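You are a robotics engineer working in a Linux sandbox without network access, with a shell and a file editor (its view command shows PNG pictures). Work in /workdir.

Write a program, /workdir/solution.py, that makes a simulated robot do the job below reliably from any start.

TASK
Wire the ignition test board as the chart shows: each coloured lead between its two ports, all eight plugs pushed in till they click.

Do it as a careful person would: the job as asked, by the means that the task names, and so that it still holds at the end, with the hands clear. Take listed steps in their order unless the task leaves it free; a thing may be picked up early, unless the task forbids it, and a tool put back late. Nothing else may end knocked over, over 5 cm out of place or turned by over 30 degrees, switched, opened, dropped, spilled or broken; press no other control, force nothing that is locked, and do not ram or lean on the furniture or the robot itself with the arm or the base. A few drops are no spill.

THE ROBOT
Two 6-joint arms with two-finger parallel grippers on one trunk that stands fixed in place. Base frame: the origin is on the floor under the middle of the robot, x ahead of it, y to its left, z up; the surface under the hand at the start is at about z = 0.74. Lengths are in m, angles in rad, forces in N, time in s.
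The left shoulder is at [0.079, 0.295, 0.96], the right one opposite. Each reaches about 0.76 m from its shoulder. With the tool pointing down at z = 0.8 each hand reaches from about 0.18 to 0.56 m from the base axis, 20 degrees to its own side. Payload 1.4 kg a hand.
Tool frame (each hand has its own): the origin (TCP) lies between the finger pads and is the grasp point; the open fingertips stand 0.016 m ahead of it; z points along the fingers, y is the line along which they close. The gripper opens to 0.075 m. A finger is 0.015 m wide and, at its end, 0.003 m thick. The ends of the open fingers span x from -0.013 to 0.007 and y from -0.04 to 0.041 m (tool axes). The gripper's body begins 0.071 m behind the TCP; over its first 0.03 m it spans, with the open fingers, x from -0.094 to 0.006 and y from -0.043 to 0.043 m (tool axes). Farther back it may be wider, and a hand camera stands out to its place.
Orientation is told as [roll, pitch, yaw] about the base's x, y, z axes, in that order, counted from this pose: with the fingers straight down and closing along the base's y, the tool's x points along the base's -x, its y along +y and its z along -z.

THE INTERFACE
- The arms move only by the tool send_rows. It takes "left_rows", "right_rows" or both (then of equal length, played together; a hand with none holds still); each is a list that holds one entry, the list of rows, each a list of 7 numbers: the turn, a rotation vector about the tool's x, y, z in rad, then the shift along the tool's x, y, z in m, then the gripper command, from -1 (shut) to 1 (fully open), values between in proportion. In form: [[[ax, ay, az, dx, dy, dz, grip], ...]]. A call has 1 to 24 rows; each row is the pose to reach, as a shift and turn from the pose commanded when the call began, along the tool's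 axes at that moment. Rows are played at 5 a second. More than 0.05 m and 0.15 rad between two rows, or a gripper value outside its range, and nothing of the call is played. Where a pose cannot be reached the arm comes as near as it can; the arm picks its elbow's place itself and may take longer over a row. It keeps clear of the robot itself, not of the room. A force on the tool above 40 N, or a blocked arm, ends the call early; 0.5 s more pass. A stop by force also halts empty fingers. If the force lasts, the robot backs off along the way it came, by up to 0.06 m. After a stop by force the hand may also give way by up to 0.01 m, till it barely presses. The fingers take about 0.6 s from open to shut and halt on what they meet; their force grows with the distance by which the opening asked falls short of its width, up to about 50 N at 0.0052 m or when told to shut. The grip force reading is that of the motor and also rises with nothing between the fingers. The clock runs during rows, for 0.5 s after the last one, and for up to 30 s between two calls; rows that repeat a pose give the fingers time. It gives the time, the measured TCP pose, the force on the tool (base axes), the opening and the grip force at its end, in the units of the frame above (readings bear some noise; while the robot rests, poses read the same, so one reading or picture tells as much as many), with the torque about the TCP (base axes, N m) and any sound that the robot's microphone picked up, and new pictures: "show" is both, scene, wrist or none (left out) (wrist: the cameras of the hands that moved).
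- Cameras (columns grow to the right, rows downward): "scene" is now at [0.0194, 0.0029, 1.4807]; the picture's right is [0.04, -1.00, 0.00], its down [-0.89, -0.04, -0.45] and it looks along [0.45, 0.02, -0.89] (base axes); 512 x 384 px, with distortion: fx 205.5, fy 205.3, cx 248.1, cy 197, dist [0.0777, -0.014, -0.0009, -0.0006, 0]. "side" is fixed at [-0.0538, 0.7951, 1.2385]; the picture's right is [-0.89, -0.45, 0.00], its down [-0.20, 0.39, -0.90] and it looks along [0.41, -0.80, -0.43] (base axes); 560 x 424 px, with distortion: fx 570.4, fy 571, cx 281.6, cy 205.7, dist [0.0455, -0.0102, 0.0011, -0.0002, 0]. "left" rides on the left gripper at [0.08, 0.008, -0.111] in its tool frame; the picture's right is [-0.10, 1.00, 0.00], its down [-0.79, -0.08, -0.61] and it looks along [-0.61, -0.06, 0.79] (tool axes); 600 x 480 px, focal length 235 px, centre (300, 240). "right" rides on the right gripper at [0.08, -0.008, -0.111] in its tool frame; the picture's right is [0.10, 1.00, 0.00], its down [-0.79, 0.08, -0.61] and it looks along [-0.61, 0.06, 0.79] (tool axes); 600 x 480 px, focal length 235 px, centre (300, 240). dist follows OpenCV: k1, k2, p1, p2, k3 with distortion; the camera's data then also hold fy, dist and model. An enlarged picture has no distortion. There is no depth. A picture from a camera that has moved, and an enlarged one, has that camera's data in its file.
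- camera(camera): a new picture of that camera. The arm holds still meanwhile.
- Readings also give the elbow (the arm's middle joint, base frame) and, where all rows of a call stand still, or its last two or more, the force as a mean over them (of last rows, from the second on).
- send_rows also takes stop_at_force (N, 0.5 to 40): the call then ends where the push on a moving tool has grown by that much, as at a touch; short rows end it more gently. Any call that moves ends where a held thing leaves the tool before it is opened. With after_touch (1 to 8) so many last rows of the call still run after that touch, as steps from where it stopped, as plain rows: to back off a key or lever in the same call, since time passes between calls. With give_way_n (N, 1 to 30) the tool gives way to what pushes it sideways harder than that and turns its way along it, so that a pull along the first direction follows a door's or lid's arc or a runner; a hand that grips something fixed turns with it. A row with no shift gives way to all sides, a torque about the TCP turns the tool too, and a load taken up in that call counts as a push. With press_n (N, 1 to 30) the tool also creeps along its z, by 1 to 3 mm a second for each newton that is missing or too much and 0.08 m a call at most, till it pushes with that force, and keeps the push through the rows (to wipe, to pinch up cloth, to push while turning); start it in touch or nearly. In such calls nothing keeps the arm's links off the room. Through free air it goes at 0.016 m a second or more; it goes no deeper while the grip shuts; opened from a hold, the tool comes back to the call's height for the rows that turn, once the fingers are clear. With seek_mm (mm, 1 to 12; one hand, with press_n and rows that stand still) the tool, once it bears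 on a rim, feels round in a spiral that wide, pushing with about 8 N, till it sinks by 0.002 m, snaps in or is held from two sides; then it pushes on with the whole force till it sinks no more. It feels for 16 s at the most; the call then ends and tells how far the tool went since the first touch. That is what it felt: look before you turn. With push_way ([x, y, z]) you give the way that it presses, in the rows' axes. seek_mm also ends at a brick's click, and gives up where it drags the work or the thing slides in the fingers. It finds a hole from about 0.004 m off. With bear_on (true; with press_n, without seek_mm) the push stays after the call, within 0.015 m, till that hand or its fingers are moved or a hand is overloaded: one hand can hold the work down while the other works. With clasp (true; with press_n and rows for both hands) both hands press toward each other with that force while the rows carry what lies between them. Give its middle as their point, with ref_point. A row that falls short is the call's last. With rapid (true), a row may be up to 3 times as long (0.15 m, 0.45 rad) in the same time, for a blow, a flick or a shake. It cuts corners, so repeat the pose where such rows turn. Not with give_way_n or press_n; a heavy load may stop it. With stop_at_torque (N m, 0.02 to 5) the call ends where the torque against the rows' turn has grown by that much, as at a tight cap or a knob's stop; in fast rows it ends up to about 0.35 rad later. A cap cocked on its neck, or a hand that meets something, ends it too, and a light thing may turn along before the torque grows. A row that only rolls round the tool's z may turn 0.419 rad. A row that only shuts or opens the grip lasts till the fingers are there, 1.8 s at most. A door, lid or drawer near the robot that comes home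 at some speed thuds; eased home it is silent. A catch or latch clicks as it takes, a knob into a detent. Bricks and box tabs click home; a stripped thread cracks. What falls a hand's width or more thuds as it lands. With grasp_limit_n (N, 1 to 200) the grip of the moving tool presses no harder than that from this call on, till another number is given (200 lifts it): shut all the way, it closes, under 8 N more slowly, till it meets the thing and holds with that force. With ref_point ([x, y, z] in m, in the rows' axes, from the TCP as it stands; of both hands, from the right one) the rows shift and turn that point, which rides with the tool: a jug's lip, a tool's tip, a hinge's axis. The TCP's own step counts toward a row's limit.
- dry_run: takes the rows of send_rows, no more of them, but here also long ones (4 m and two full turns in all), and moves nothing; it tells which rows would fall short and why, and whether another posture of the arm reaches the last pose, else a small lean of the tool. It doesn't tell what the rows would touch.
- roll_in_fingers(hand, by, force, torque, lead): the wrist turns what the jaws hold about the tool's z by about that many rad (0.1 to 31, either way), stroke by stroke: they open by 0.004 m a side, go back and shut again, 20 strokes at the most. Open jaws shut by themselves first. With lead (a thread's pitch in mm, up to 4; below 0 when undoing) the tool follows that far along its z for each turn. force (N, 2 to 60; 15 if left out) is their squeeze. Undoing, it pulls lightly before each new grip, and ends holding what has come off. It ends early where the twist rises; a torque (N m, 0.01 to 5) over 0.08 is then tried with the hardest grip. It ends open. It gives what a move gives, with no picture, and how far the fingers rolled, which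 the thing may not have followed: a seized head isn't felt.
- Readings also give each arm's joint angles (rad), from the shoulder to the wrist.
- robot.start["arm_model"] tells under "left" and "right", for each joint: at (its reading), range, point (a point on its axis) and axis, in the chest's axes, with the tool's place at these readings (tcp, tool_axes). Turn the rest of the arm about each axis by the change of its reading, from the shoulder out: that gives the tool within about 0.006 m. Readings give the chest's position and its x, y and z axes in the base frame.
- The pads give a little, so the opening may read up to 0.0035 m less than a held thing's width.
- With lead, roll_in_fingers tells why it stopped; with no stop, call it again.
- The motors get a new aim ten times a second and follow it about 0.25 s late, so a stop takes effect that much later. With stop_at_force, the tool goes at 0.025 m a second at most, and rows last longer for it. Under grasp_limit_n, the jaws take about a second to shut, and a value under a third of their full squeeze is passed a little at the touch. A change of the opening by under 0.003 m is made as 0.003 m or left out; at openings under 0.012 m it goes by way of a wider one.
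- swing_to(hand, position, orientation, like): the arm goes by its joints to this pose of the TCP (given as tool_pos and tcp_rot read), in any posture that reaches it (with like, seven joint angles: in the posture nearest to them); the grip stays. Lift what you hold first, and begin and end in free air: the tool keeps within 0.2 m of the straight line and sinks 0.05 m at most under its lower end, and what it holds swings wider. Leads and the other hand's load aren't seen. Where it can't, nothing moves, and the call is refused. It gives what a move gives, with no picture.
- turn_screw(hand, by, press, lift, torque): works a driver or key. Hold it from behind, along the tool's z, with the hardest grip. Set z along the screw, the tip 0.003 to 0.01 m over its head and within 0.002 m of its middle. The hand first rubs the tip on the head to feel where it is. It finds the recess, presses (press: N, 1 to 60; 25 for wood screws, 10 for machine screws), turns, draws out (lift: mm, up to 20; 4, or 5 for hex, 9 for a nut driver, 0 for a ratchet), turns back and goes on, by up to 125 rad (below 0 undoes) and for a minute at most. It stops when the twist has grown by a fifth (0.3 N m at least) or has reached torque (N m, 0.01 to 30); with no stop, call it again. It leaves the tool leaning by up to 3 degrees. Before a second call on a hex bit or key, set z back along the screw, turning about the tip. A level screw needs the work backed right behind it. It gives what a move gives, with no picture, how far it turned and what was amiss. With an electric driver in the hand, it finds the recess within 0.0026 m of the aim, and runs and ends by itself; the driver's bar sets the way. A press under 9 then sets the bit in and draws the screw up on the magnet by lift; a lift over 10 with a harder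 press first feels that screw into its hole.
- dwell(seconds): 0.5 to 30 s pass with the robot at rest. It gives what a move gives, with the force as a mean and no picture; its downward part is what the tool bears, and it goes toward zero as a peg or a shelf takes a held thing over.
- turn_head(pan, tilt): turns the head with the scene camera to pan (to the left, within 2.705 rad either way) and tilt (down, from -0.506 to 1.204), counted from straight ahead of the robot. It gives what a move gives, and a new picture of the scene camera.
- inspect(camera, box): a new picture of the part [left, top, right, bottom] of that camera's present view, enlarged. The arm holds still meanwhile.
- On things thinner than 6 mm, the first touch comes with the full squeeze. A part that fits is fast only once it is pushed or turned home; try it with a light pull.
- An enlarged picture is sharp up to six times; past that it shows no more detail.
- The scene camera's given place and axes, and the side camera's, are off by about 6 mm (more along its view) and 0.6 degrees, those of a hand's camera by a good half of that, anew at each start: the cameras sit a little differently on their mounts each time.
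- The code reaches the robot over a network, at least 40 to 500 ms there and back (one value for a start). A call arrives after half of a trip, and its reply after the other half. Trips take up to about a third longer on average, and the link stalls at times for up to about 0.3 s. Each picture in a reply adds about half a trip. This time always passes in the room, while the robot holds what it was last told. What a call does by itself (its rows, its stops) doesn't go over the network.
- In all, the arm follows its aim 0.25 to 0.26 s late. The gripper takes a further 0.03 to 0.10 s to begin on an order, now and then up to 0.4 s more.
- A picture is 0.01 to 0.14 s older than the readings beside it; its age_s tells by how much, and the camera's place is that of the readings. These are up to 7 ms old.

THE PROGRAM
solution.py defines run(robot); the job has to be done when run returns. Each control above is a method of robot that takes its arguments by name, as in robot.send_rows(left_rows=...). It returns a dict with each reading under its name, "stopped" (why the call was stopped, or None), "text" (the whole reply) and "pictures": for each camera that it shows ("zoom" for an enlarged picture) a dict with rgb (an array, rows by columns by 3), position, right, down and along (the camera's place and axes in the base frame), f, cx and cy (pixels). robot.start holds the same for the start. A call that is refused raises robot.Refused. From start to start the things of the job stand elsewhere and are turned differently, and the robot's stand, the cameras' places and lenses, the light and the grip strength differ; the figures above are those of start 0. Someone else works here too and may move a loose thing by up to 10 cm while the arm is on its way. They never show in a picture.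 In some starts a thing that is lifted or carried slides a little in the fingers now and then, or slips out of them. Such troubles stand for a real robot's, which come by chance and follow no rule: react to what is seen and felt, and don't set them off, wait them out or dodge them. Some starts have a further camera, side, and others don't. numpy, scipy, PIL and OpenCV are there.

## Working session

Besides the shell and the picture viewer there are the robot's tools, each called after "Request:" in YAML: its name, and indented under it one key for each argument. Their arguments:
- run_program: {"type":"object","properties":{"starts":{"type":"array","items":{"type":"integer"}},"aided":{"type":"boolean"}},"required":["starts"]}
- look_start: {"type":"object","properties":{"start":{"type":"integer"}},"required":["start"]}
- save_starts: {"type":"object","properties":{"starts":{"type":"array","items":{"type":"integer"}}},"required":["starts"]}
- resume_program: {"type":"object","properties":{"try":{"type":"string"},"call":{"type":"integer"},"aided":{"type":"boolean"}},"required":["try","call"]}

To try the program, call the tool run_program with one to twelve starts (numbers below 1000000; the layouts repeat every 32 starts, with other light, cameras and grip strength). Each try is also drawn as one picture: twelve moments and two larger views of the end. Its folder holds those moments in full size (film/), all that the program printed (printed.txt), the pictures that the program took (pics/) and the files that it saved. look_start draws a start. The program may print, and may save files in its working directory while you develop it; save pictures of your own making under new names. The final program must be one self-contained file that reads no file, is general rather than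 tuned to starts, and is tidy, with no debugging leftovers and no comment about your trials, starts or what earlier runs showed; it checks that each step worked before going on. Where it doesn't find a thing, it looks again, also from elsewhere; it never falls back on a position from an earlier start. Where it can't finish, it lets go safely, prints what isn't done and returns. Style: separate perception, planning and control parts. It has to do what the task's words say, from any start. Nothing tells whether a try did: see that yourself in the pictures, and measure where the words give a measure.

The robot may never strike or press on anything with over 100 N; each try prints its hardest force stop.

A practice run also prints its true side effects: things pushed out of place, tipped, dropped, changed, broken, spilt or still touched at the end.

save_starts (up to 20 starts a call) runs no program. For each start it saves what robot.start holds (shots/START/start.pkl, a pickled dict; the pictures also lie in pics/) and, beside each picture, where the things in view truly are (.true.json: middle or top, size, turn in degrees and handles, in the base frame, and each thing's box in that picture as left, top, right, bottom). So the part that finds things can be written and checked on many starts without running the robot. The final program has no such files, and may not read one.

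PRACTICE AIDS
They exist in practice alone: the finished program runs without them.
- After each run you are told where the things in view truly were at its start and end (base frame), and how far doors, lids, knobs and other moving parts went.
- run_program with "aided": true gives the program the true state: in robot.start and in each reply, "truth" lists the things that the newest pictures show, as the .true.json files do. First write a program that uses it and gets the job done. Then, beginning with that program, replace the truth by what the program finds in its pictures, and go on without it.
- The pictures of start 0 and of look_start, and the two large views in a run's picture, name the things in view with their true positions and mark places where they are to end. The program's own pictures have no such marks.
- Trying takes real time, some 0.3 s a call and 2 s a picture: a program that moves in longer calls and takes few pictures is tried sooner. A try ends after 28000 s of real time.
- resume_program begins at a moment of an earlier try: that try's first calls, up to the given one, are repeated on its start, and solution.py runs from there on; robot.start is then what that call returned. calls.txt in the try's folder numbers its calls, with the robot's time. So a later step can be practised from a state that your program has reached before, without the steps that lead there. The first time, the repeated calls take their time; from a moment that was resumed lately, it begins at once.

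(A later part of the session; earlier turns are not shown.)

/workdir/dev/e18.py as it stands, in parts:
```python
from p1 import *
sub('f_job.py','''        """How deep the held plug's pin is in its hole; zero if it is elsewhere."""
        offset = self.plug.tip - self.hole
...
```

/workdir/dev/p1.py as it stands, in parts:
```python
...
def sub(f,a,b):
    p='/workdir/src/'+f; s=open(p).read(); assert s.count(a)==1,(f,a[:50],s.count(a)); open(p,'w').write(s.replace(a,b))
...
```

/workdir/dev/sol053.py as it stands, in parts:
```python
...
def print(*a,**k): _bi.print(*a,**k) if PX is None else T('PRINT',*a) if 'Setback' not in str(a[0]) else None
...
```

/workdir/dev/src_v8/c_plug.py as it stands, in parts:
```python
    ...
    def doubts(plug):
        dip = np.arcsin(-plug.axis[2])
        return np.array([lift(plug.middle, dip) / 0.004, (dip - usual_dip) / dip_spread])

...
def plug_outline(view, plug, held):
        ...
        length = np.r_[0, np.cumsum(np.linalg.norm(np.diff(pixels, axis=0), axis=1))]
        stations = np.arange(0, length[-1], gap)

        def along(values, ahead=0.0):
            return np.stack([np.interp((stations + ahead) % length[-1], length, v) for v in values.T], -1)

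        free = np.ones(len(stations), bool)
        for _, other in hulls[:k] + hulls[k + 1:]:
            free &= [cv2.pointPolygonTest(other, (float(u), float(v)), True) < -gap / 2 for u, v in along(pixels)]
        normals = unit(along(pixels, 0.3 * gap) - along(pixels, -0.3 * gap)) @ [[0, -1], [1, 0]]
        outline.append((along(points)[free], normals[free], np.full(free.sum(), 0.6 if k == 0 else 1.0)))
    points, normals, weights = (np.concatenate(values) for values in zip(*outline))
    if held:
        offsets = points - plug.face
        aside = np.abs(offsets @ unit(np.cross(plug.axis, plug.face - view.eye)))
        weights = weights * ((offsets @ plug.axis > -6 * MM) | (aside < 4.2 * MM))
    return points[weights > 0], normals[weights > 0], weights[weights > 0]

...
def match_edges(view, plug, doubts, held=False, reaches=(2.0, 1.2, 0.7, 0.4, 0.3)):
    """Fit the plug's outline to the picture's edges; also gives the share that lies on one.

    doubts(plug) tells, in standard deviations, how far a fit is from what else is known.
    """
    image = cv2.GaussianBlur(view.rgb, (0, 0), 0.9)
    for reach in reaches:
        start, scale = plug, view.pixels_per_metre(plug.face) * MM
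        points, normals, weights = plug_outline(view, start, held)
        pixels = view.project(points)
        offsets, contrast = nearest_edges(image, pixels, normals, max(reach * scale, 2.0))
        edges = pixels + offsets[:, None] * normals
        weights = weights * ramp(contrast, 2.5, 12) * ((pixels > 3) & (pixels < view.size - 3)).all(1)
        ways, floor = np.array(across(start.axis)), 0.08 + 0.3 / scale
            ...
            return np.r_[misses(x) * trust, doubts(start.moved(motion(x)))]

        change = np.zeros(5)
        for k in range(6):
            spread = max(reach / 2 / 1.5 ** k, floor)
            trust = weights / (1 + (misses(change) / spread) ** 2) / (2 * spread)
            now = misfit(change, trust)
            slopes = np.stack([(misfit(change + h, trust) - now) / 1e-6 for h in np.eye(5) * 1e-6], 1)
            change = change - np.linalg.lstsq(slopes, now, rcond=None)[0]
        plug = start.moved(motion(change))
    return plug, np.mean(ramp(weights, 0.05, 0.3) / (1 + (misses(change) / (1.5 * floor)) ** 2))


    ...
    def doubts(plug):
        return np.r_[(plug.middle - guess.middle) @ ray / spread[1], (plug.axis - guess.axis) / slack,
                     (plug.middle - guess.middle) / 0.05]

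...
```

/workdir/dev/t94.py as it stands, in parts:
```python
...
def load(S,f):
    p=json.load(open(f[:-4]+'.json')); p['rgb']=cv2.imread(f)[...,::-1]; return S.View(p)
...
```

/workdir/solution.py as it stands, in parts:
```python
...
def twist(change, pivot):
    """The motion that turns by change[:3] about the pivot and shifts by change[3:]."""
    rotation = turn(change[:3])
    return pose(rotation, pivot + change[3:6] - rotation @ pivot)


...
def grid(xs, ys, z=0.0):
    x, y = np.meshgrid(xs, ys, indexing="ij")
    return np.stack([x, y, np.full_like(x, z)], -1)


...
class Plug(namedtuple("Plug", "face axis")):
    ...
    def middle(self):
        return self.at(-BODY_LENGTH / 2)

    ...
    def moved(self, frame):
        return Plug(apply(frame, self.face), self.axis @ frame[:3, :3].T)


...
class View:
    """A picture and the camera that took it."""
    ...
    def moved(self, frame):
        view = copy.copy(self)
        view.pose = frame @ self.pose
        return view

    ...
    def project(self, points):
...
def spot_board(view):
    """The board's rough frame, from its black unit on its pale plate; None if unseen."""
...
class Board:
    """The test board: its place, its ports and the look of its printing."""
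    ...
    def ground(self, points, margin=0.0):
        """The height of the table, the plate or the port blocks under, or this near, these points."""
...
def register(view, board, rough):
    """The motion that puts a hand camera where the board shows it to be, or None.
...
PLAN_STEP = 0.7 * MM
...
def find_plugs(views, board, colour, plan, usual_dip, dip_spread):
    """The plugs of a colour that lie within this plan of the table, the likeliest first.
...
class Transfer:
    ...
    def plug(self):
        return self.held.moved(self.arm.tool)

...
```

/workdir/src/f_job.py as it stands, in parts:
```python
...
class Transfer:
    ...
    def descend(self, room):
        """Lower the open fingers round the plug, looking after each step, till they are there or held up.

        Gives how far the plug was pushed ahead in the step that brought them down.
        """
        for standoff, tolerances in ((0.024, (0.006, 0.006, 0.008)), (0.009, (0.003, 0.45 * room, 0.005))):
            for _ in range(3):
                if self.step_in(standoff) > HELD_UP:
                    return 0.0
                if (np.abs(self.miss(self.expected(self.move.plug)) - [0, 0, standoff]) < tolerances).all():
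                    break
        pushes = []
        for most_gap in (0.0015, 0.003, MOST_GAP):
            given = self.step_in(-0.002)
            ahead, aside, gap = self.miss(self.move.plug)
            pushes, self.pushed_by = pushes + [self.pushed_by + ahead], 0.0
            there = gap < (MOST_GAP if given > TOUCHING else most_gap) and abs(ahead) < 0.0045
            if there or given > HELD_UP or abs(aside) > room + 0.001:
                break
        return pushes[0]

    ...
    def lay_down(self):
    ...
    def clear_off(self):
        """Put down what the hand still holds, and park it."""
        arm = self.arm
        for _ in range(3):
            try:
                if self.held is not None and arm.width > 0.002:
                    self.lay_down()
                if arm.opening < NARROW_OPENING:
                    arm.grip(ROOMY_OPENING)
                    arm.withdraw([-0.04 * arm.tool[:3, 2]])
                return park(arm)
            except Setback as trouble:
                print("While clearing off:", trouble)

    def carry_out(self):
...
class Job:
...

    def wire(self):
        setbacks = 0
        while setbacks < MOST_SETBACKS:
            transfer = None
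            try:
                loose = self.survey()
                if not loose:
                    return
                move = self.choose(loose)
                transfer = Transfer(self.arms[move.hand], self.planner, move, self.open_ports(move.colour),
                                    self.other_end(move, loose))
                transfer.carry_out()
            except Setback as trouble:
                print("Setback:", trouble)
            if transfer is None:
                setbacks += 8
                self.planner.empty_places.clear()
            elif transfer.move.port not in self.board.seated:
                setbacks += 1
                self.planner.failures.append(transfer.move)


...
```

```bash
cd /workdir; cat src/a_head.py; sed -n 1,62p src/c_plug.py; sed -n '/^def crowding/,$p' src/c_plug.py
```

```text
"""Wire the ignition test board as its chart shows.

The head camera reads the chart and finds the board and the leads.  One plug at a time
is then taken under the eye of a hand camera, stood upright over its port, steered into
the hole by the board's printing and pushed straight down till it clicks.
"""
import copy
from collections import namedtuple

import cv2
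import numpy as np
from scipy.optimize import least_squares
from scipy.spatial.transform import Rotation

MM = 0.001
UP = np.array([0.0, 0.0, 1.0])
TABLE_Z = 0.74

# The board's own frame: origin in the mouth of port 3, x to its back, y to its left.
PORT_Y = {"A": 0.2234, "B": 0.1853, "C": 0.1472, "1": 0.076, "2": 0.038, "3": 0.0,
          "4": -0.038, "5": -0.076, "D": -0.145, "E": -0.222}
PORT_HEIGHT, PLATE_HEIGHT = 0.040, 0.014
PLATE_FRONT, PLATE_BACK, PLATE_SIDE, BLOCK_FRONT = -0.040, 0.178, 0.27, -0.017
LETTER_X, LABEL_X = 0.021, -0.0275

# A plug's pin, body and cable boot as (distance ahead of the body's face, radius).
PIN_LENGTH, BODY_LENGTH, BODY_RADIUS = 0.014, 0.0237, 0.006
PLUG_PARTS = [np.array(part) * MM for part in (
    [(0, 1.75), (12, 1.75), (13.4, 1.15), (14, 0.4)],
    [(-26.8, 3.7), (-25.8, 5.1), (-23.7, 6), (-0.8, 6), (0, 5.3)],
    [(-34, 2.9), (-26.8, 3.7)])]
DETENT_DEPTH, SHORTEST_LEAD = 0.010, 0.29
COLOURS = ("red", "white", "yellow", "green")

# The hand, in its tool frame.  A finger's end runs from its toe, on the camera's side, to
# its heel.  The hand holds a plug aslant, with the pin leaning to the side of the camera,
# which so looks squarely at the plug.
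TOE, HEEL = np.array([0.005, 0.0, 0.016]), np.array([-0.009, 0.0, 0.018])
GRIP_POINT = np.array([-0.0017, 0.0, 0.0158])
GRIP_BEHIND_FACE, FACE_BEYOND_TOE, AXIS_WITHIN_HEEL = 0.017, 0.0113, 0.0059
USUAL_LEAN, LEAST_LEAN = np.radians([33, 20])
FULL_OPENING, ROOMY_OPENING, NARROW_OPENING = 0.075, 0.026, 0.021
PLATFORM_FRONT, PLATFORM_TOP = 0.172, 0.905
MOST_ROWS = 24
JOINT_STIFFNESS = np.array([80.0, 80.0, 80.0, 10.0, 10.0, 10.0])
JOINT_ZERO_DOUBT = np.array([0.015, 0.015, 0.015, 0.035, 0.035, 0.035])


class Setback(Exception):
    """A step did not work out; the job may try it again."""


# ======================================================================================
# Geometry
# ======================================================================================

def unit(v):
    v = np.asarray(v, float)
    return v / np.maximum(np.linalg.norm(v, axis=-1, keepdims=True), 1e-12)


def turn(rotation_vector):
    return cv2.Rodrigues(np.array(rotation_vector, float))[0]


def turn_vector(rotation):
    return Rotation.from_matrix(rotation).as_rotvec()


def pose(rotation, position):
    result = np.eye(4)
    result[:3, :3], result[:3, 3] = rotation, position
    return result


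def inverse(frame):
    return pose(frame[:3, :3].T, -frame[:3, :3].T @ frame[:3, 3])


def apply(frame, points):
    return np.asarray(points, float) @ frame[:3, :3].T + frame[:3, 3]


def shifted(frame, shift):
    return pose(frame[:3, :3], frame[:3, 3] + shift)


def angle_between(first, second):
    return np.linalg.norm(turn_vector(first[:3, :3].T @ second[:3, :3]))


def twist(change, pivot):
    """The motion that turns by change[:3] about the pivot and shifts by change[3:]."""
    rotation = turn(change[:3])
    return pose(rotation, pivot + change[3:6] - rotation @ pivot)


def across(axis):
    """Two unit vectors square to the axis and to each other."""
    first = unit(np.cross(axis, np.eye(3)[np.argmin(np.abs(axis))]))
    return first, np.cross(axis, first)


def grid(xs, ys, z=0.0):
    x, y = np.meshgrid(xs, ys, indexing="ij")
    return np.stack([x, y, np.full_like(x, z)], -1)


def ramp(value, low, high):
    return np.clip((value - low) / (high - low), 0, 1)


class Plug(namedtuple("Plug", "face axis")):
    """Where a plug's body ends and its pin begins, and the way the pin points."""

    def at(self, ahead):
        return self.face + ahead * self.axis

    @property
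    def tip(self):
        return self.at(PIN_LENGTH)

    @property
    def middle(self):
        return self.at(-BODY_LENGTH / 2)

    @property
    def grip(self):
        return self.at(-GRIP_BEHIND_FACE)

    @property
    def lean(self):
        """Of a plug in the tool frame: how far its pin leans from the tool's x to its z."""
        return np.arctan2(self.axis[2], self.axis[0])

    @property
    def camera_side(self):
        """Of a plug in the tool frame: the way square to it on which the camera stands."""
        return unit(np.cross([0, 1, 0], self.axis))

    def moved(self, frame):
        return Plug(apply(frame, self.face), self.axis @ frame[:3, :3].T)


def hold_at(lean, out=FACE_BEYOND_TOE):
    """A plug in the tool frame, held with its face this far out and as deep as the table allows."""
    axis, side = np.array([[np.cos(lean), 0, np.sin(lean)], [np.sin(lean), 0, -np.cos(lean)]])
    return Plug(axis * (TOE @ axis + out) + side * (min(HEEL @ side, TOE @ side) + AXIS_WITHIN_HEEL), axis)


USUAL_HOLD = hold_at(USUAL_LEAN)


# ---- Plugs ---------------------------------------------------------------------------

# Probes round a plug's outline, in mm: ahead of its face, to the side, and beyond the
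# rim that shows when it is seen aslant.  Those inside should bear its colour.
PROBES_INSIDE = np.array(
    [(s, t, 0) for s in (-1.5, -6, -12, -18, -22.5) for t in (-4.8, -2.4, 0, 2.4, 4.8)]
    + [(-1.2, t, 4.5) for t in (-2.5, 2.5)] + [(s, 0, 0) for s in (-27, -30, -33, -36, -39, -42)])
PROBES_OUTSIDE = np.array(
    [(s, t, 0) for s in (-2, -7, -12, -17, -22) for t in (-7.3, 7.3)]
    + [(s, t, 5.5) for s in (1.4, 4) for t in (-3.5, 3.5)] + [(s, 0, 6) for s in (17, 20)]
    + [(s, t, -3) for s in (-29, -35) for t in (-5.5, 5.5)])
PLAN_STEP = 0.7 * MM


def pointing(heading, dip):
    return np.stack([np.cos(dip) * np.cos(heading), np.cos(dip) * np.sin(heading), -np.sin(dip)], -1)


def resting_height(dip):
    """The height of a plug's middle when it lies on its body or leans on its pin."""
    half = BODY_LENGTH / 2
    return np.maximum(BODY_RADIUS * np.cos(dip) + half * np.abs(np.sin(dip)), (half + PIN_LENGTH) * np.sin(dip))


def colour_scores(view, tint, middles, axes):
    """How well plugs with these middles and axes cover the coloured pixels, up to 1."""
    rays = unit(middles - view.eye)
    sideways = unit(np.cross(axes, rays))
    beyond = np.cross(rays, sideways) * np.abs((axes * rays).sum(1, keepdims=True))
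    ways = np.stack([axes, sideways, beyond], 1) * MM
    faces = (middles + axes * BODY_LENGTH / 2)[:, None]
    inside, outside = (view.sample(tint, faces + probes @ ways).mean(1)
                       for probes in (PROBES_INSIDE, PROBES_OUTSIDE))
    return inside - outside


def match_colour(view, colour, middle, spread, distance_cost, headings, dips):
    """The plug near this middle that best explains the coloured pixels, and its score.

    spread holds the uncertainty across and along the line of sight; distance_cost(middles,
    dips) tells what speaks against a place.
    """
    tint = cv2.GaussianBlur(view.tint(colour), (0, 0), max(0.5, 0.6 * MM * view.pixels_per_metre(middle)))
    ray = unit(middle - view.eye)
    ways = np.array([*across(ray), ray])

    def rate(trials):
        middles = middle + trials[:, :3] @ ways
        scores = colour_scores(view, tint, middles, pointing(trials[:, 3], trials[:, 4]))
        return scores - distance_cost(middles, trials[:, 4]) - 0.2 * ramp(-trials[:, 4], 0.05, 0.5)

    random = np.random.default_rng(0)
    trials = np.c_[random.normal(size=(4000, 3)) * (spread[0], spread[0], spread[1]),
                   random.uniform(*headings, 4000), random.uniform(*dips, 4000)]
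    jitter = np.array([1.5 * MM, 1.5 * MM, spread[1] / 2, 0.15, 0.2])
    for _ in range(12):
        elite = trials[np.argsort(-rate(trials))[:25]]
        trials = np.r_[elite, np.repeat(elite, 16, 0) + random.normal(size=(400, 5)) * jitter]
        jitter *= 0.8
    best = elite[:1]
    axis = pointing(*best[0, 3:])
    return Plug(middle + best[0, :3] @ ways + axis * BODY_LENGTH / 2, axis), rate(best)[0]
def crowding(views, plug, colour):
    """From 0 to 1, how far other leads lie where the fingers would come down by this plug."""
    sideways = unit(np.cross(UP, plug.axis))
    zone = grid(np.arange(-45, -10) * MM, np.r_[-17:-6, 7:18] * MM)[..., :2] @ [plug.axis, sideways] + plug.face
    clearance = zone[..., 2] - AXIS_WITHIN_HEEL - TABLE_Z
    zone[..., 2] = TABLE_Z + 0.003
    view = clearest(views, plug.face)
    others = np.max([view.sample(view.tint(other), zone) for other in COLOURS if other != colour], 0)
    return ramp(np.mean(others * (clearance < 0.005)), 0.01, 0.08)


def standing_score(views, colour, hole):
    """How clearly a plug of this colour stands in this hole, on the scale of a sighting's score."""
    view, faces = clearest(views, hole), hole + np.outer([0.0055, 0.011, 0.0], UP)
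    if colour == "white":
        return 1.3 * max(match_edges(view, Plug(face, -UP), lambda plug: np.r_[
            (plug.face - face) / [0.0005, 0.0005, 0.001], (plug.axis + UP) / 0.02], reaches=(0.7, 0.4))[1]
            for face in faces)
    body = grid(np.arange(2, 22) * MM, np.arange(-3, 4) * MM)[..., :2] @ [UP, unit(np.cross(UP, hole - view.eye))]
    return 0.8 * max(view.sample(view.tint(colour), face + body).mean() for face in faces)


def really_standing(views, board, colour, plug):
    """Whether what looks like this lying plug is one that stands in a port."""
    ray = unit(plug.middle - views[0].eye)
    return any(np.linalg.norm(np.cross(hole + 0.012 * UP - plug.middle, ray)) < 0.02
               and standing_score(views, colour, hole) > (FAINT if port in board.seated else SURE)
               for port, hole in board.ports.items())


# ---- The hand's own fingers ----------------------------------------------------------

def toes(opening):
    return TOE + np.outer([-1, 1], [0, opening / 2 + 1.2 * MM, 0])


def measure_fingers(view, opening):
    """How far the open fingers' toes are from where the camera should see them, or None."""
    tips, seen = toes(opening), []
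    window = grid(*[np.arange(-140, 141) * 0.1 * MM] * 2)[..., :2] @ [-USUAL_HOLD.axis, [0, 1, 0]]
    for tip in tips:
        image = cv2.GaussianBlur(view.sample(view.grey, tip + window), (0, 0), 1.5)
        back, finger = np.median(image[20:50]), np.percentile(image[-20:], 10)
        dark = (image < min((back + finger) / 2, 1.8 * finger + 15)).astype(np.uint8)
        dark = cv2.morphologyEx(dark, cv2.MORPH_OPEN, cv2.getStructuringElement(cv2.MORPH_ELLIPSE, (15, 15)))
        _, labels = cv2.connectedComponents(dark)
        if back < finger + 25 or not labels[-1].any():
            return None
        rows, cols = np.nonzero(labels == np.bincount(labels[-1][labels[-1] > 0]).argmax())
        if not 10 < rows.min() < 265:
            return None
        seen.append(view.project(tip + window[rows.min(), int(round(cols[rows < rows.min() + 10].mean()))]))
    fit = least_squares(lambda x: (view.project(tips + x) - seen).ravel(), np.zeros(3))
    return fit.x if np.abs(fit.fun).max() < 5 and np.linalg.norm(fit.x) < 0.03 else None
```

```bash
cd /workdir; ls runs/054_start351/pics | grep png | head -16 | tr '\n' ' '; cat runs/054_start351/pics/471_left.json; echo; cat src/e_arm.py | sed -n '/^class Arm/,$p'
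```

```text
000_left.png 000_right.png 000_scene.png 000_side.png 002_zoom.png 004_zoom.png 007_zoom.png 009_zoom.png 012_zoom.png 013_scene.png 014_zoom.png 015_zoom.png 016_zoom.png 017_zoom.png 018_zoom.png 022_left.png {"position": [0.323, 0.1561, 0.9116], "right": [0.8003, 0.5866, 0.124], "down": [0.3929, -0.6694, 0.6305], "along": [0.453, -0.4559, -0.7662], "f": 234.9, "cx": 300.0, "cy": 240.0, "age_s": 0.034}
class Arm:
    """One arm with its hand and camera.

    angles are the joints by the motors and command is what they were last told.  error
    takes the tool's pose by the motors to the true one, as far as the camera has shown.
    astray tells that the robot did not follow a command, so that it is only roughly known;
    leaning that the arm itself touched something in its last move.
    """

    def __init__(self, robot, hand):
        start = robot.start
        self.robot, self.hand = robot, hand
        self.chain = Chain(start["arm_model"][hand], pose(np.transpose(start["chest axes"]), start["chest position"]))
        self.stiction = Stiction(len(self.chain.joints))
        self.angles = self.command = self.came_from = self.chain.home
        self.camera = View(start["pictures"][hand]).moved(inverse(self.chain.tool))
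        self.mount, self.mount_error = self.camera.pose, np.eye(4)
        self.error, self.warp = np.eye(4), Warp(self.chain)
        self.opening = self.width = start[hand + "_grip_width"]
        self.heard, self.astray, self.leaning = [], False, False

    @property
    def tool(self):
        return self.error @ self.chain.tool_at(self.angles)

    def _call(self, control, **arguments):
        try:
            reply = getattr(self.robot, control)(**arguments)
        except self.robot.Refused as refusal:
            raise Setback(str(refusal)) from refusal
        self.heard += [line for line in reply["text"].splitlines() if line.startswith("heard")]
        if control in ("send_rows", "swing_to"):
            self.width, self.leaning = reply[self.hand + "_grip_width"], "leant" in reply["text"]
            self.angles = np.array(reply[self.hand + "_joint angles"])[self.chain.joints]
        return reply

    # ---- Seeing ----------------------------------------------------------------------

    def _view(self, picture):
        """The picture in the tool frame; its camera's place also tells the joints exactly."""
        view = View(picture)
        read = view.pose @ inverse(self.mount)
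        self.angles = self.chain.solve(read, self.angles)[0]
        return view.moved(self.mount_error @ inverse(read))

    def look(self):
        """A new picture, in the tool frame."""
        self.camera = self._view(self._call("camera", camera=self.hand)["pictures"][self.hand])
        return self.camera

    def zoom(self, tool_points):
        """An enlarged picture of these points; both are in the tool frame."""
        return self._view(self._call("inspect", camera=self.hand, box=self.camera.box(tool_points))["pictures"]["zoom"])

    def zoom_on(self, points):
        """An enlarged picture of these points; both are in the base frame."""
        view = self.zoom(apply(inverse(self.tool), points))
        return view.moved(self.tool)

    def see_fingers(self):
        """How far the open fingers stand from where the camera should see them, or None."""
        tips, along = toes(self.width + 0.032), 0.016 * USUAL_HOLD.axis
        return measure_fingers(self.zoom(np.r_[tips + along, tips - along]), self.width)

    def correct_mount(self, shift):
        self.mount_error = shifted(self.mount_error, -shift)
        self.camera = self.camera.moved(pose(np.eye(3), -shift))

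    def locate(self, board, rough):
        """Look at the board to learn where the hand truly is; tell whether that worked."""
        view = self.look()
        view = view.moved(self.tool)
        correction = register(view, board, rough)
        if correction is None:
            correction = register(view, board, not rough)
        if correction is not None:
            self.error = correction @ self.error
            if rough:
                self.warp.learn(self.angles, self.error)
            wrist = self.chain.forward(self.angles)[1][3]
            self.chain.offset = apply(self.error, wrist) - wrist
        return correction is not None

    # ---- Moving ----------------------------------------------------------------------

    def _rows(self, steps):
        """These joint angles as the arguments of a call."""
        grip = np.clip(2 * self.opening / FULL_OPENING - 1, -1, 1)
        start = inverse(self.chain.tool_at(self.command))
        poses = [start @ self.chain.tool_at(angles) for angles in steps]
        return {self.hand + "_rows": [[np.r_[turn_vector(p[:3, :3]), p[:3, 3], grip].tolist() for p in poses]]}

    def _play(self, steps):
        """Command these joint angles in turn, and tell whether the arm went through them all."""
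        for first in range(0, len(steps), MOST_ROWS):
            reply = self._call("send_rows", **self._rows(steps[first:first + MOST_ROWS]))
            fell_short = "out of reach" in reply["text"]
            self.astray = (self.astray or fell_short) and not reply["stopped"]
            if reply["stopped"] or fell_short:
                self.command = self.angles
                return False
            self.command = steps[first:first + MOST_ROWS][-1]
        return True

    def _go(self, steps):
        if not self._play(steps):
            raise Setback("the %s arm was stopped on its way" % self.hand)

    def _angles_for(self, goal, near):
        return self.chain.nearest(inverse(self.error) @ goal, near)

    def prepare_for(self, goal):
        """Reckon from now on with the error that is to be expected in this true pose."""
        self.error = self.warp.error_at(self._angles_for(goal, self.chain.home))

    def travel(self, waypoints, stride=0.04):
        """Go through these true poses."""
        steps = [self.command]
        for waypoint in waypoints:
            self.prepare_for(waypoint)
            steps += self.chain.path(steps[-1], self._angles_for(waypoint, self.chain.home), stride)
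        steps[-1:] = self.chain.path(steps[-2], steps[-1], stride / 2) + steps[-1:]
        self.stiction.forget()
        if self._play(steps[1:]):
            return
        if not self.astray or len(waypoints) == 1:
            raise Setback("the %s arm was stopped on its way" % self.hand)
        self.travel(waypoints[-1:], stride)

    def swing(self, goal):
        """Go to this pose in free air by the robot's own way, which sets the command afresh."""
        angles = self.chain.nearest(goal, self.chain.home)
        tool, like = self.chain.tool_at(angles), np.zeros(7)
        like[self.chain.joints] = angles
        orientation = Rotation.from_matrix(tool[:3, :3] * [-1, 1, -1]).as_euler("xyz")
        reply = self._call("swing_to", hand=self.hand, position=tool[:3, 3].tolist(),
                           orientation=orientation.tolist(), like=like.tolist())
        self.command, self.astray = self.angles if reply["stopped"] else angles, False

    def withdraw(self, shifts, stride=0.025):
        """Shift the hand from where it is by each of these in turn, without turning it."""
        start, steps = self.tool, [self.command]
        for shift in np.cumsum(shifts, 0):
            steps += self.chain.path(steps[-1], self._angles_for(shifted(start, shift), steps[-1]), stride)
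        self._go(steps[1:])

    def _arm_motion(self, shift, tool_point):
        """The change of the joints that shifts a point of the tool with the wrist at rest."""
        slopes = self.error[:3, :3] @ self.chain.jacobian(self.angles, tool_point)[:, :3]
        return np.r_[np.linalg.solve(slopes, shift), 0, 0, 0]

    def _nudge(self, goal, tool_point, run_up):
        """The joints stick, so they are brought to the goal with a run-up, always from one side."""
        swing = self._arm_motion(run_up, tool_point)
        swing *= np.abs(swing) > 0.008
        self.came_from = np.where(swing, goal + swing, self.angles)
        wanted = goal - self.came_from
        command = np.where(np.abs(wanted) > 0.0004, self.stiction.command(goal, np.sign(wanted)), self.command)
        command = self.chain.within(command)
        steps = self.chain.path(self.command, self.chain.within(command + swing), 0.016 if swing.any() else 0.007)
        self._go(steps + steps[-1:] + self.chain.path(steps[-1], command, 0.01) if swing.any() else steps)

    def wrist_turn(self, goal):
        """How far the wrist's joints have to turn for this true pose."""
        return np.abs(self._angles_for(goal, self.angles) - self.angles)[3:].max()

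    def nudge_to(self, goal, run_up, short=np.zeros(3)):
        """A short, exact move to a true pose, or so much short of it with the wrist already set for it."""
        self._nudge(self._angles_for(goal, self.angles) + self._arm_motion(short, GRIP_POINT), GRIP_POINT, run_up)

    def nudge_by(self, shift, tool_point, run_up):
        """Shift a point of the tool a little, with the wrist's joints left at rest."""
        self._nudge(self.angles + self._arm_motion(shift, tool_point), tool_point, run_up)

    def learn(self):
        """Take note of how a nudge in free air came out, once a picture has shown it."""
        self.stiction.learn(self.angles - self.came_from, self.angles - self.command)

    def _bent(self, rest, force, tool_point):
        """The command that bends the soft joints from this true pose till the point bears with this force."""
        angles = self._angles_for(rest, self.chain.home)
        torques = force @ self.error[:3, :3] @ self.chain.jacobian(angles, tool_point)
        return self.chain.within(angles - self.stiction.sag + torques / JOINT_STIFFNESS)

    def _ramp(self, first, last):
        count = int(row_share(self.chain.tool_at(first), self.chain.tool_at(last), 0.025)) + 1
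        return list(np.linspace(first, last, count + 1)[1:])

    def could_press(self, rest, force, tool_point):
        """Whether the robot would follow the command for this push, which lies far beyond the work."""
        steps = np.linspace(self.command, self._bent(rest, force, tool_point), 7)[1:]
        return "fall short" not in self._call("dry_run", **self._rows(steps))["text"]

    def press(self, rest, force, tool_point, rows):
        """Bear with this force for up to so many rows, and let up again within the same call."""
        bent, slack = self._bent(rest, force, tool_point), self._bent(rest, np.zeros(3), tool_point)
        there, back = self._ramp(self.command, bent), self._ramp(bent, slack) + [slack]
        self._play(there + [bent] * min(rows, MOST_ROWS - len(there) - len(back)) + back)

    def grip(self, opening):
        self.opening = opening
        self._play([self.command])
```

```bash
cd /workdir; cat > dev/fuzz351.py <<'E'
import sys,json,cv2,numpy as np,traceback
exec(open(sys.argv[1]).read())
d='/workdir/runs/054_start351/pics/'
def V(n):
    j=json.load(open(d+n+'.json')); j['rgb']=cv2.imread(d+n+'.png')[...,::-1]; return View(j)
scene=V('013_scene'); frame=spot_board(scene)
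board=Board([V('015_zoom'),V('016_zoom')],frame)
board.seated=set('AC125DE')
v=V('471_left'); c=register(v,board,True); v=v.moved(c)
rng=np.random.default_rng(0); bad=0; far=[]
import time; t=time.time()
for k in range(int(sys.argv[2])):
    w=v.moved(twist(rng.normal(size=6)*[.003,.003,.003,.001,.001,.001],v.eye))
    off=np.arange(-0.14,0.14,PLAN_STEP); m=np.array([0.4,0.125,0.746])+rng.normal(size=3)*0.002
    plan=grid(off,off)+np.r_[m[:2],board.ground(m)+0.007]
    try:
        s=find_plugs([w],board,'yellow',plan,0.3,0.4)
        if k<3: print([(np.round(x.plug.middle,3),round(x.score,2)) for x in s])
    except Exception as e:
        bad+=1; tb=e.__traceback__
        while tb.tb_next: 
            if tb.tb_frame.f_code.co_name=='match_edges': L=tb.tb_frame.f_locals
            if tb.tb_frame.f_code.co_name=='best_outline': B=tb.tb_frame.f_locals
            tb=tb.tb_next
        print(k,type(e).__name__,'rough',B['rough'].middle.round(3),w.project(B['rough'].middle).round(),'now',L['plug'].face,L['change'],L['weights'].sum())
print('bad',bad,time.time()-t)
E
python3 dev/fuzz351.py solution.py 120
```

```text
[(array([0.412, 0.116, 0.746]), np.float64(0.95)), (array([0.463, 0.038, 0.775]), np.float64(0.66))]
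[(array([0.41 , 0.115, 0.745]), np.float64(0.95)), (array([0.467, 0.029, 0.767]), np.float64(0.64))]
[(array([0.412, 0.115, 0.746]), np.float64(0.95)), (array([0.462, 0.038, 0.775]), np.float64(0.66))]
bad 0 59.82017636299133
```

```bash
cd /workdir; cat >> dev/fuzz351.py <<'E'
E
cat > dev/fuzz351b.py <<'E'
import sys
src=open('dev/fuzz351.py').read().replace("rng=np.random","""_me=match_edges; moves=[]
def match_edges(view,plug,*a,**k):
    r=_me(view,plug,*a,**k); moves.append((np.linalg.norm(r[0].face-plug.face),r[1])); return r
rng=np.random""").replace("default_rng(0)","default_rng(5)").replace("[.003,.003,.003,.001,.001,.001]","[.006,.006,.006,.004,.004,.004]")
exec(src)
m=np.array(moves); print(len(m), [(t,int((m[:,0]>t).sum())) for t in (0.01,0.03,0.1,1,10,1000)], m[np.argsort(-m[:,0])[:8]])
E
python3 dev/fuzz351b.py solution.py 400
```

```text
[(array([0.415, 0.119, 0.747]), np.float64(0.95)), (array([0.471, 0.033, 0.774]), np.float64(0.63))]
[(array([0.407, 0.123, 0.746]), np.float64(0.95)), (array([0.46 , 0.039, 0.774]), np.float64(0.64)), (array([ 0.455, -0.045,  0.763]), np.float64(0.63))]
[(array([0.414, 0.115, 0.745]), np.float64(0.95)), (array([0.47 , 0.029, 0.767]), np.float64(0.65))]
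389 TypeError rough [0.471 0.025 0.78 ] [309. 328.] now [1.31727724e+07 1.95095286e+07 7.45732019e-01] [ 8.80261508e-02 -7.52237013e+01  1.31727718e+07  1.95095286e+07
 -1.39926614e-02] 1.1775788515806198
bad 1 212.79908442497253
7653 [(0.01, 2900), (0.03, 307), (0.1, 18), (1, 3), (10, 1), (1000, 1)] [[8.12084561e+06 5.44181487e-24]
 [6.29527160e+00 8.01902995e-02]
 [3.00603000e+00 0.00000000e+00]
 [6.64517145e-01 7.03319021e-02]
 [2.97001475e-01 3.17681052e-01]
 [2.46956760e-01 2.17599740e-01]
 [2.40088318e-01 3.63403144e-01]
 [1.91146017e-01 2.44994870e-02]]
```

```bash
cd /workdir/dev; cat src 2>/dev/null; cat p1.py; python3 - <<'E'
from p1 import *
sub('c_plug.py','''            change = change - np.linalg.lstsq(slopes, now, rcond=None)[0]
''','''            change = change - np.linalg.lstsq(slopes, now, rcond=None)[0]
            if np.linalg.norm(change[2:]) > 0.1:
                return start, 0.0
''')
sub('c_plug.py','''    doubts(plug) tells, in standard deviations, how far a fit is from what else is known.
    """''','''    doubts(plug) tells, in standard deviations, how far a fit is from what else is known.
    A fit with too few edges to hold it runs away, and then counts for nothing.
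    """''')
sub('c_plug.py','''            free &= [cv2.pointPolygonTest(other, (float(u), float(v)), True) < -gap / 2 for u, v in along(pixels)]
''','''            free &= np.array([cv2.pointPolygonTest(other, (float(u), float(v)), True)
                              for u, v in along(pixels)]) < -gap / 2
''')
E
cd ..; sed -n '/^class Planner/,$p' src/d_plan.py; sed -n '/^def colour_map/,$p' src/b_board.py
```

```text
import sys; sys.path.insert(0,'/workdir/dev')
def sub(f,a,b):
    p='/workdir/src/'+f; s=open(p).read(); assert s.count(a)==1,(f,a[:50],s.count(a)); open(p,'w').write(s.replace(a,b))
def between(f,a,b,new):
    p='/workdir/src/'+f; s=open(p).read(); assert s.count(a)==1,(f,a,s.count(a)); i=s.index(a); j=s.index(b,i+len(a)); open(p,'w').write(s[:i]+new+s[j:])
class Planner:
    """Chooses which plug goes where by which hand.

    failures are the moves that seated nothing; at empty_places a hand looked for a plug in vain.
    """

    def __init__(self, chains, board):
        self.chains, self.board = chains, board
        self.failures, self.empty_places, self.lengths, self._stands = [], [], {}, {}

    def stands(self, hand, port):
        key = (hand, port, *np.round(self.chains[hand].offset, 2))
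        if key not in self._stands:
            self._stands[key] = plan_stands(self.chains[hand], self.board, port)
        return self._stands[key]

    def usual_dip(self, colour, ports):
        """A lead that rises from a port holds its loose plug up at the back, a short one more."""
        if len(ports) == 2:
            return 0.0
        return 0.3 if self.lengths.get(colour, SHORTEST_LEAD) < SHORTEST_LEAD + 0.04 else 0.08

    def ways(self, colour, plug, ports):
        """The ways to bring a plug to one of these ports; those with no port only move it."""
        begun = self.board.port_holding(plug)
        for hand, chain in self.chains.items():
            grasp = plan_grasp(chain, self.board, plug)
            if grasp is None:
                continue
            cost = grasp.cost + 2.5 * sum(
                (move.hand, move.colour) == (hand, colour) and np.linalg.norm(move.plug.middle - plug.middle) < 0.05
                for move in self.failures)
            if not begun:
                yield Move(cost + 12, hand, colour, plug, grasp, None)
            for port in [begun] if begun else ports:
                for stand in self.stands(hand, port)[:1]:
                    yield Move(cost + stand.cost - 10 * bool(begun), hand, colour, plug, grasp, port)

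    def mistaken(self, plug):
        """Whether what looks like this plug has twice turned out to be none."""
        return sum(np.linalg.norm(place - plug.middle) < 0.015 for place in self.empty_places) > 1

    def corrected(self, colour, sighting):
        """A sighting with the plug as a hand's camera saw it from near, if a try has failed there."""
        for move in reversed(self.failures):
            if move.colour == colour and np.linalg.norm(move.plug.middle - sighting.plug.middle) < 0.015:
                return sighting._replace(plug=move.plug)
        return sighting

    def shove(self, move, free_end):
        """What speaks against a move in which the stiff lead pushes its free end along the table."""
        start, end = self.board.local([move.plug.middle, free_end])[:, 1]
        way, span = np.sign(end - start), np.linalg.norm(free_end - move.plug.middle) - 0.1
        push = max(span - way * (end - PORT_Y[move.port]), 0)
        return 25 * push + 120 * np.clip(way * end + push - 0.24, 0, push)

    def lead_moves(self, colour, sightings, ports):
        """The ways to go on with a lead.

        One that is begun is finished first.  Else it should lie on top, have its ports near
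        together and be taken so that its other end is drawn after it rather than pushed.
        """
        if len(ports) == 1:
            rank = -30
        else:
            covered = len(sightings) < 2 or sightings[0].strand != sightings[1].strand
            rank = 6 * covered + 20 * abs(PORT_Y[ports[0]] - PORT_Y[ports[1]])
            if len(sightings) == 2:
                self.lengths.setdefault(colour, np.linalg.norm(sightings[0].plug.middle - sightings[1].plug.middle))
        taken = [self.board.port_holding(sighting.plug) for sighting in sightings]
        for sighting in sightings:
            ends = [other.plug.middle for other in sightings if other is not sighting]
            ends.append(sighting.plug.at(-self.lengths.get(colour, SHORTEST_LEAD)))
            for move in self.ways(colour, sighting.plug, [port for port in ports if port not in taken]):
                cost = move.cost + rank + 5 * sighting.crowding + 45 * (sighting.score < SURE)
                if move.port and len(ports) == 2 and not any(taken):
                    cost += self.shove(move, ends[0])
                yield move._replace(cost=cost)

    def approach(self, move, held, side, anchor):
        """The pose before its port through which a held plug is brought.

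        A lead's loose end trails after it, so it is drawn along in front of the board and
        a little past the port: that leaves the loose end well clear of the board.
        """
        board, hole = self.board, self.board.ports[move.port]
        ahead = board.frame[:3, :3]
        spots = [(0.08, 0), (0.05, 0)]
        if anchor is not None:
            way = np.sign((hole - anchor) @ ahead[:, 1])
            spots = [(before, way * past) for before in (0.125, 0.105, 0.08) for past in (0.07, 0.04)
                     if abs(PORT_Y[move.port] + way * past) < PLATE_SIDE] + spots
        for before, past in spots:
            for swivel in (0, 0.4, -0.4, 0.8, -0.8):
                tool = pose_for(held, upright(hole + ahead @ [-before, past, 0.045]), turn(swivel * UP) @ side)
                if ease(self.chains[move.hand], board, tool) > 0.12 and headroom(board, tool)[0] > 0.002:
                    return tool
        return pose_for(held, upright(hole + 0.06 * UP), side)

    def resting_place(self, move, held, anchor, ports):
        """The tool's pose that lays the held plug where it is easy to take again.

        The lead is laid out at full stretch from the anchor, its other end, since a slack
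        cable swings the plug round.  Even so it may swing a little.
        """
        board, chain, options = self.board, self.chains[move.hand], []
        span = self.lengths.get(move.colour, SHORTEST_LEAD) - 0.07 * (len(ports) == 1)
        dip = self.usual_dip(move.colour, ports)
        for heading in np.radians(np.arange(0, 360, 6)):
            for shrink in (1.0, 0.85, 0.7):
                middle = np.r_[anchor[:2] + shrink * span * pointing(heading, 0)[:2], TABLE_Z + resting_height(dip)]
                x, y, _ = board.local(middle)
                if not (-0.19 < x < -0.09 and abs(y) < 0.25):
                    continue
                plugs = [Plug(middle + axis * BODY_LENGTH / 2, axis)
                         for axis in pointing(heading + np.array([0, -0.3, 0.3]), np.full(3, dip))]
                tool = pose_for(move.grasp.held, plugs[0], UP)
                lowest = apply(tool, [held.tip, held.grip - BODY_RADIUS * held.camera_side])[:, 2].min() - TABLE_Z
                tool = shifted(tool, (0.007 - min(lowest, *headroom(board, tool))) * UP)
                cost = strain(ease(chain, board, tool)) + 200 * max(tool[2, 3] - middle[2] - 0.03, 0)
                cost += 5 * np.linalg.norm(middle - move.plug.middle) + 25 * (1 - shrink)
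                if cost < min((option[0] for option in options), default=np.inf):
                    again = [min([30] + [way.cost for way in self.ways(move.colour, plug, ports)]) for plug in plugs]
                    options.append((cost + np.mean(again), tool))
        if not options:
            return shifted(pose_for(move.grasp.held, move.plug, move.grasp.side), 0.012 * UP)
        return min(options, key=lambda option: option[0])[1]


def colour_map(rgb, colour):
    """From 0 to 1, how much each pixel looks like a lead of this colour."""
    r, g, b = np.moveaxis(cv2.GaussianBlur(rgb, (0, 0), 0.7), -1, 0)
    if colour == "red":
        return ramp((r - np.maximum(g, b)) / (r + 20), 0.2, 0.42) * ramp((g - b) / (r + 20), 0.3, 0.18)
    if colour == "green":
        return ramp((g - np.maximum(r, b)) / (g + 20), 0.04, 0.2)
    if colour == "yellow":
        return ramp((np.minimum(r, g) - b) / (g + 20), 0.3, 0.52) * ramp(g / (r + 1), 0.6, 0.72)
    mat = (b > 1.2 * r) & (b > g) & (b > 35)
    level = np.median(g[mat]) if mat.mean() > 0.03 else 0.5 * np.percentile(g, 95)
    least, most = np.minimum(np.minimum(r, g), b), np.maximum(np.maximum(r, g), b)
    return ramp(least / level, 1.1, 1.55) * ramp(least / (most + 1), 0.62, 0.76)


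def without_glare(tint, grey, width):
    """Fill in the pale streaks, up to so many pixels wide, that the light leaves on coloured things."""
    kernel = np.ones((2 * int(width / 2 + 0.5) + 1,) * 2)
    glaring = grey >= cv2.dilate(cv2.GaussianBlur(grey, (0, 0), 0.7) * (tint > 0.9), kernel) - 10
    return np.where(glaring, cv2.morphologyEx(tint, cv2.MORPH_CLOSE, kernel), tint)


def square_chart(view):
    """The wiring diagram seen square on, with its black box at a fixed place."""
    light = view.rgb.max(-1)
    dark = (light < 0.48 * np.percentile(light, 85)).astype(np.uint8)
    solid = cv2.morphologyEx(cv2.morphologyEx(dark, cv2.MORPH_OPEN, np.ones((3, 3))),
                             cv2.MORPH_CLOSE, np.ones((5, 5)))
    for outline in cv2.findContours(solid, cv2.RETR_LIST, cv2.CHAIN_APPROX_NONE)[0]:
        hull = cv2.convexHull(outline)[:, 0]
        left, top, width, height = cv2.boundingRect(hull)
        if min(left, top, *(view.size - (left + width, top + height))) < 3:
            continue
        if width < view.size[0] / 8 or not 1.1 < width / height < 2.6:
            continue
        corners = [hull[np.argmax(hull @ way)] for way in ([-1, -1], [1, -1], [1, 1], [-1, 1])]
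        warp = cv2.getPerspectiveTransform(np.float32(corners),
                                           np.float32([[220, 0], [420, 0], [420, 150], [220, 150]]))
        yield cv2.warpPerspective(view.rgb, warp, (640, 200), flags=cv2.INTER_CUBIC)


def port_columns(chart):
    """The columns of the diagram's large port letters, from left to right."""
    grey = chart.mean(-1)
    ink = grey < 0.55 * np.percentile(grey, 80)
    ink[:, 224:416] = ~ink[:, 224:416]
    ink[:, 212:224] = ink[:, 416:426] = False
    strokes = cv2.morphologyEx(ink[48:120].astype(np.uint8), cv2.MORPH_OPEN, np.ones((3, 3)))
    _, _, stats, _ = cv2.connectedComponentsWithStats(strokes)
    columns = np.sort([left + width // 2 for left, top, width, height, _ in stats[1:]
                       if top > 0 and top + height < 72 and height > 25 and 12 < width < 45])
    return [*columns[columns < 220][-3:], *columns[(columns > 220) & (columns < 420)], *columns[columns > 420][:2]]


def wire_colour(strip):
    """The colour of the drawn wire that runs down through this strip, or None."""
    for colour in ("red", "yellow", "green"):
        if colour_map(strip, colour).mean() > 0.08:
            return colour
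    shade = strip.mean((0, 2))
    return "white" if shade.min() < 0.85 * np.median(shade) else None


def read_chart(view):
    """For each wired port, the colour that the chart gives it."""
    for chart in square_chart(view):
        columns = port_columns(chart)
        if len(columns) == len(PORT_Y):
            wires = {name: wire_colour(chart[162:182, max(col - 17, 0):col + 18])
                     for name, col in zip(PORT_Y, columns)}
            if all(list(wires.values()).count(colour) == 2 for colour in COLOURS):
                return {name: colour for name, colour in wires.items() if colour}
    raise Setback("the chart could not be read")
```

```bash
cd /workdir/dev; python3 - <<'E'
from p1 import *
sub('f_job.py','''        for _ in range(3):
            try:
                if self.held is not None and arm.width > 0.002:
                    self.lay_down()
''','''        for careful in (True, True, True, False):
            try:
                if careful and self.held is not None and arm.width > 0.002:
                    self.lay_down()
''')
sub('f_job.py','''            except Setback as trouble:
                print("While clearing off:", trouble)
''','''            except Exception as trouble:
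                print("While clearing off:", trouble)
''')
sub('f_job.py','''    def wire(self):
        setbacks = 0
''','''    def wire(self):
        """Seat one plug after another.  Whatever goes wrong with one, a new look may set it right."""
        setbacks = 0
''')
sub('f_job.py','''            except Setback as trouble:
                print("Setback:", trouble)
''','''            except Exception as trouble:
                print("Setback:", trouble)
''')
E
cd ..; dev/build.sh final; python3 dev/lint.py; diff dev/final054.py solution.py; python3 dev/fuzz351b.py solution.py 400; cp solution.py dev/final055.py
```

```text
undefined set()
unused set()
long [] 2027
689c689,690
<             free &= [cv2.pointPolygonTest(other, (float(u), float(v)), True) < -gap / 2 for u, v in along(pixels)]
---
>             free &= np.array([cv2.pointPolygonTest(other, (float(u), float(v)), True)
>                               for u, v in along(pixels)]) < -gap / 2
717a719
>     A fit with too few edges to hold it runs away, and then counts for nothing.
744a747,748
>             if np.linalg.norm(change[2:]) > 0.1:
>                 return start, 0.0
1849c1853
<         for _ in range(3):
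---
>         for careful in (True, True, True, False):
1851c1855
<                 if self.held is not None and arm.width > 0.002:
---
>                 if careful and self.held is not None and arm.width > 0.002:
1857c1861
<             except Setback as trouble:
---
>             except Exception as trouble:
1987a1992
>         """Seat one plug after another.  Whatever goes wrong with one, a new look may set it right."""
1999c2004
<             except Setback as trouble:
---
>             except Exception as trouble:
[(array([0.415, 0.119, 0.747]), np.float64(0.95)), (array([0.471, 0.033, 0.774]), np.float64(0.63))]
[(array([0.407, 0.123, 0.746]), np.float64(0.95)), (array([0.46 , 0.039, 0.774]), np.float64(0.64)), (array([ 0.455, -0.045,  0.763]), np.float64(0.63))]
[(array([0.414, 0.115, 0.745]), np.float64(0.95)), (array([0.47 , 0.029, 0.767]), np.float64(0.65))]
bad 0 213.32764220237732
7658 [(0.01, 2894), (0.03, 287), (0.1, 0), (1, 0), (10, 0), (1000, 0)] [[0.09643475 0.13470273]
 [0.09310073 0.18377967]
 [0.09210174 0.13749266]
 [0.0878235  0.04587114]
 [0.08677823 0.26450713]
 [0.08098864 0.14534557]
 [0.0783102  0.        ]
 [0.07448179 0.27328929]]
```

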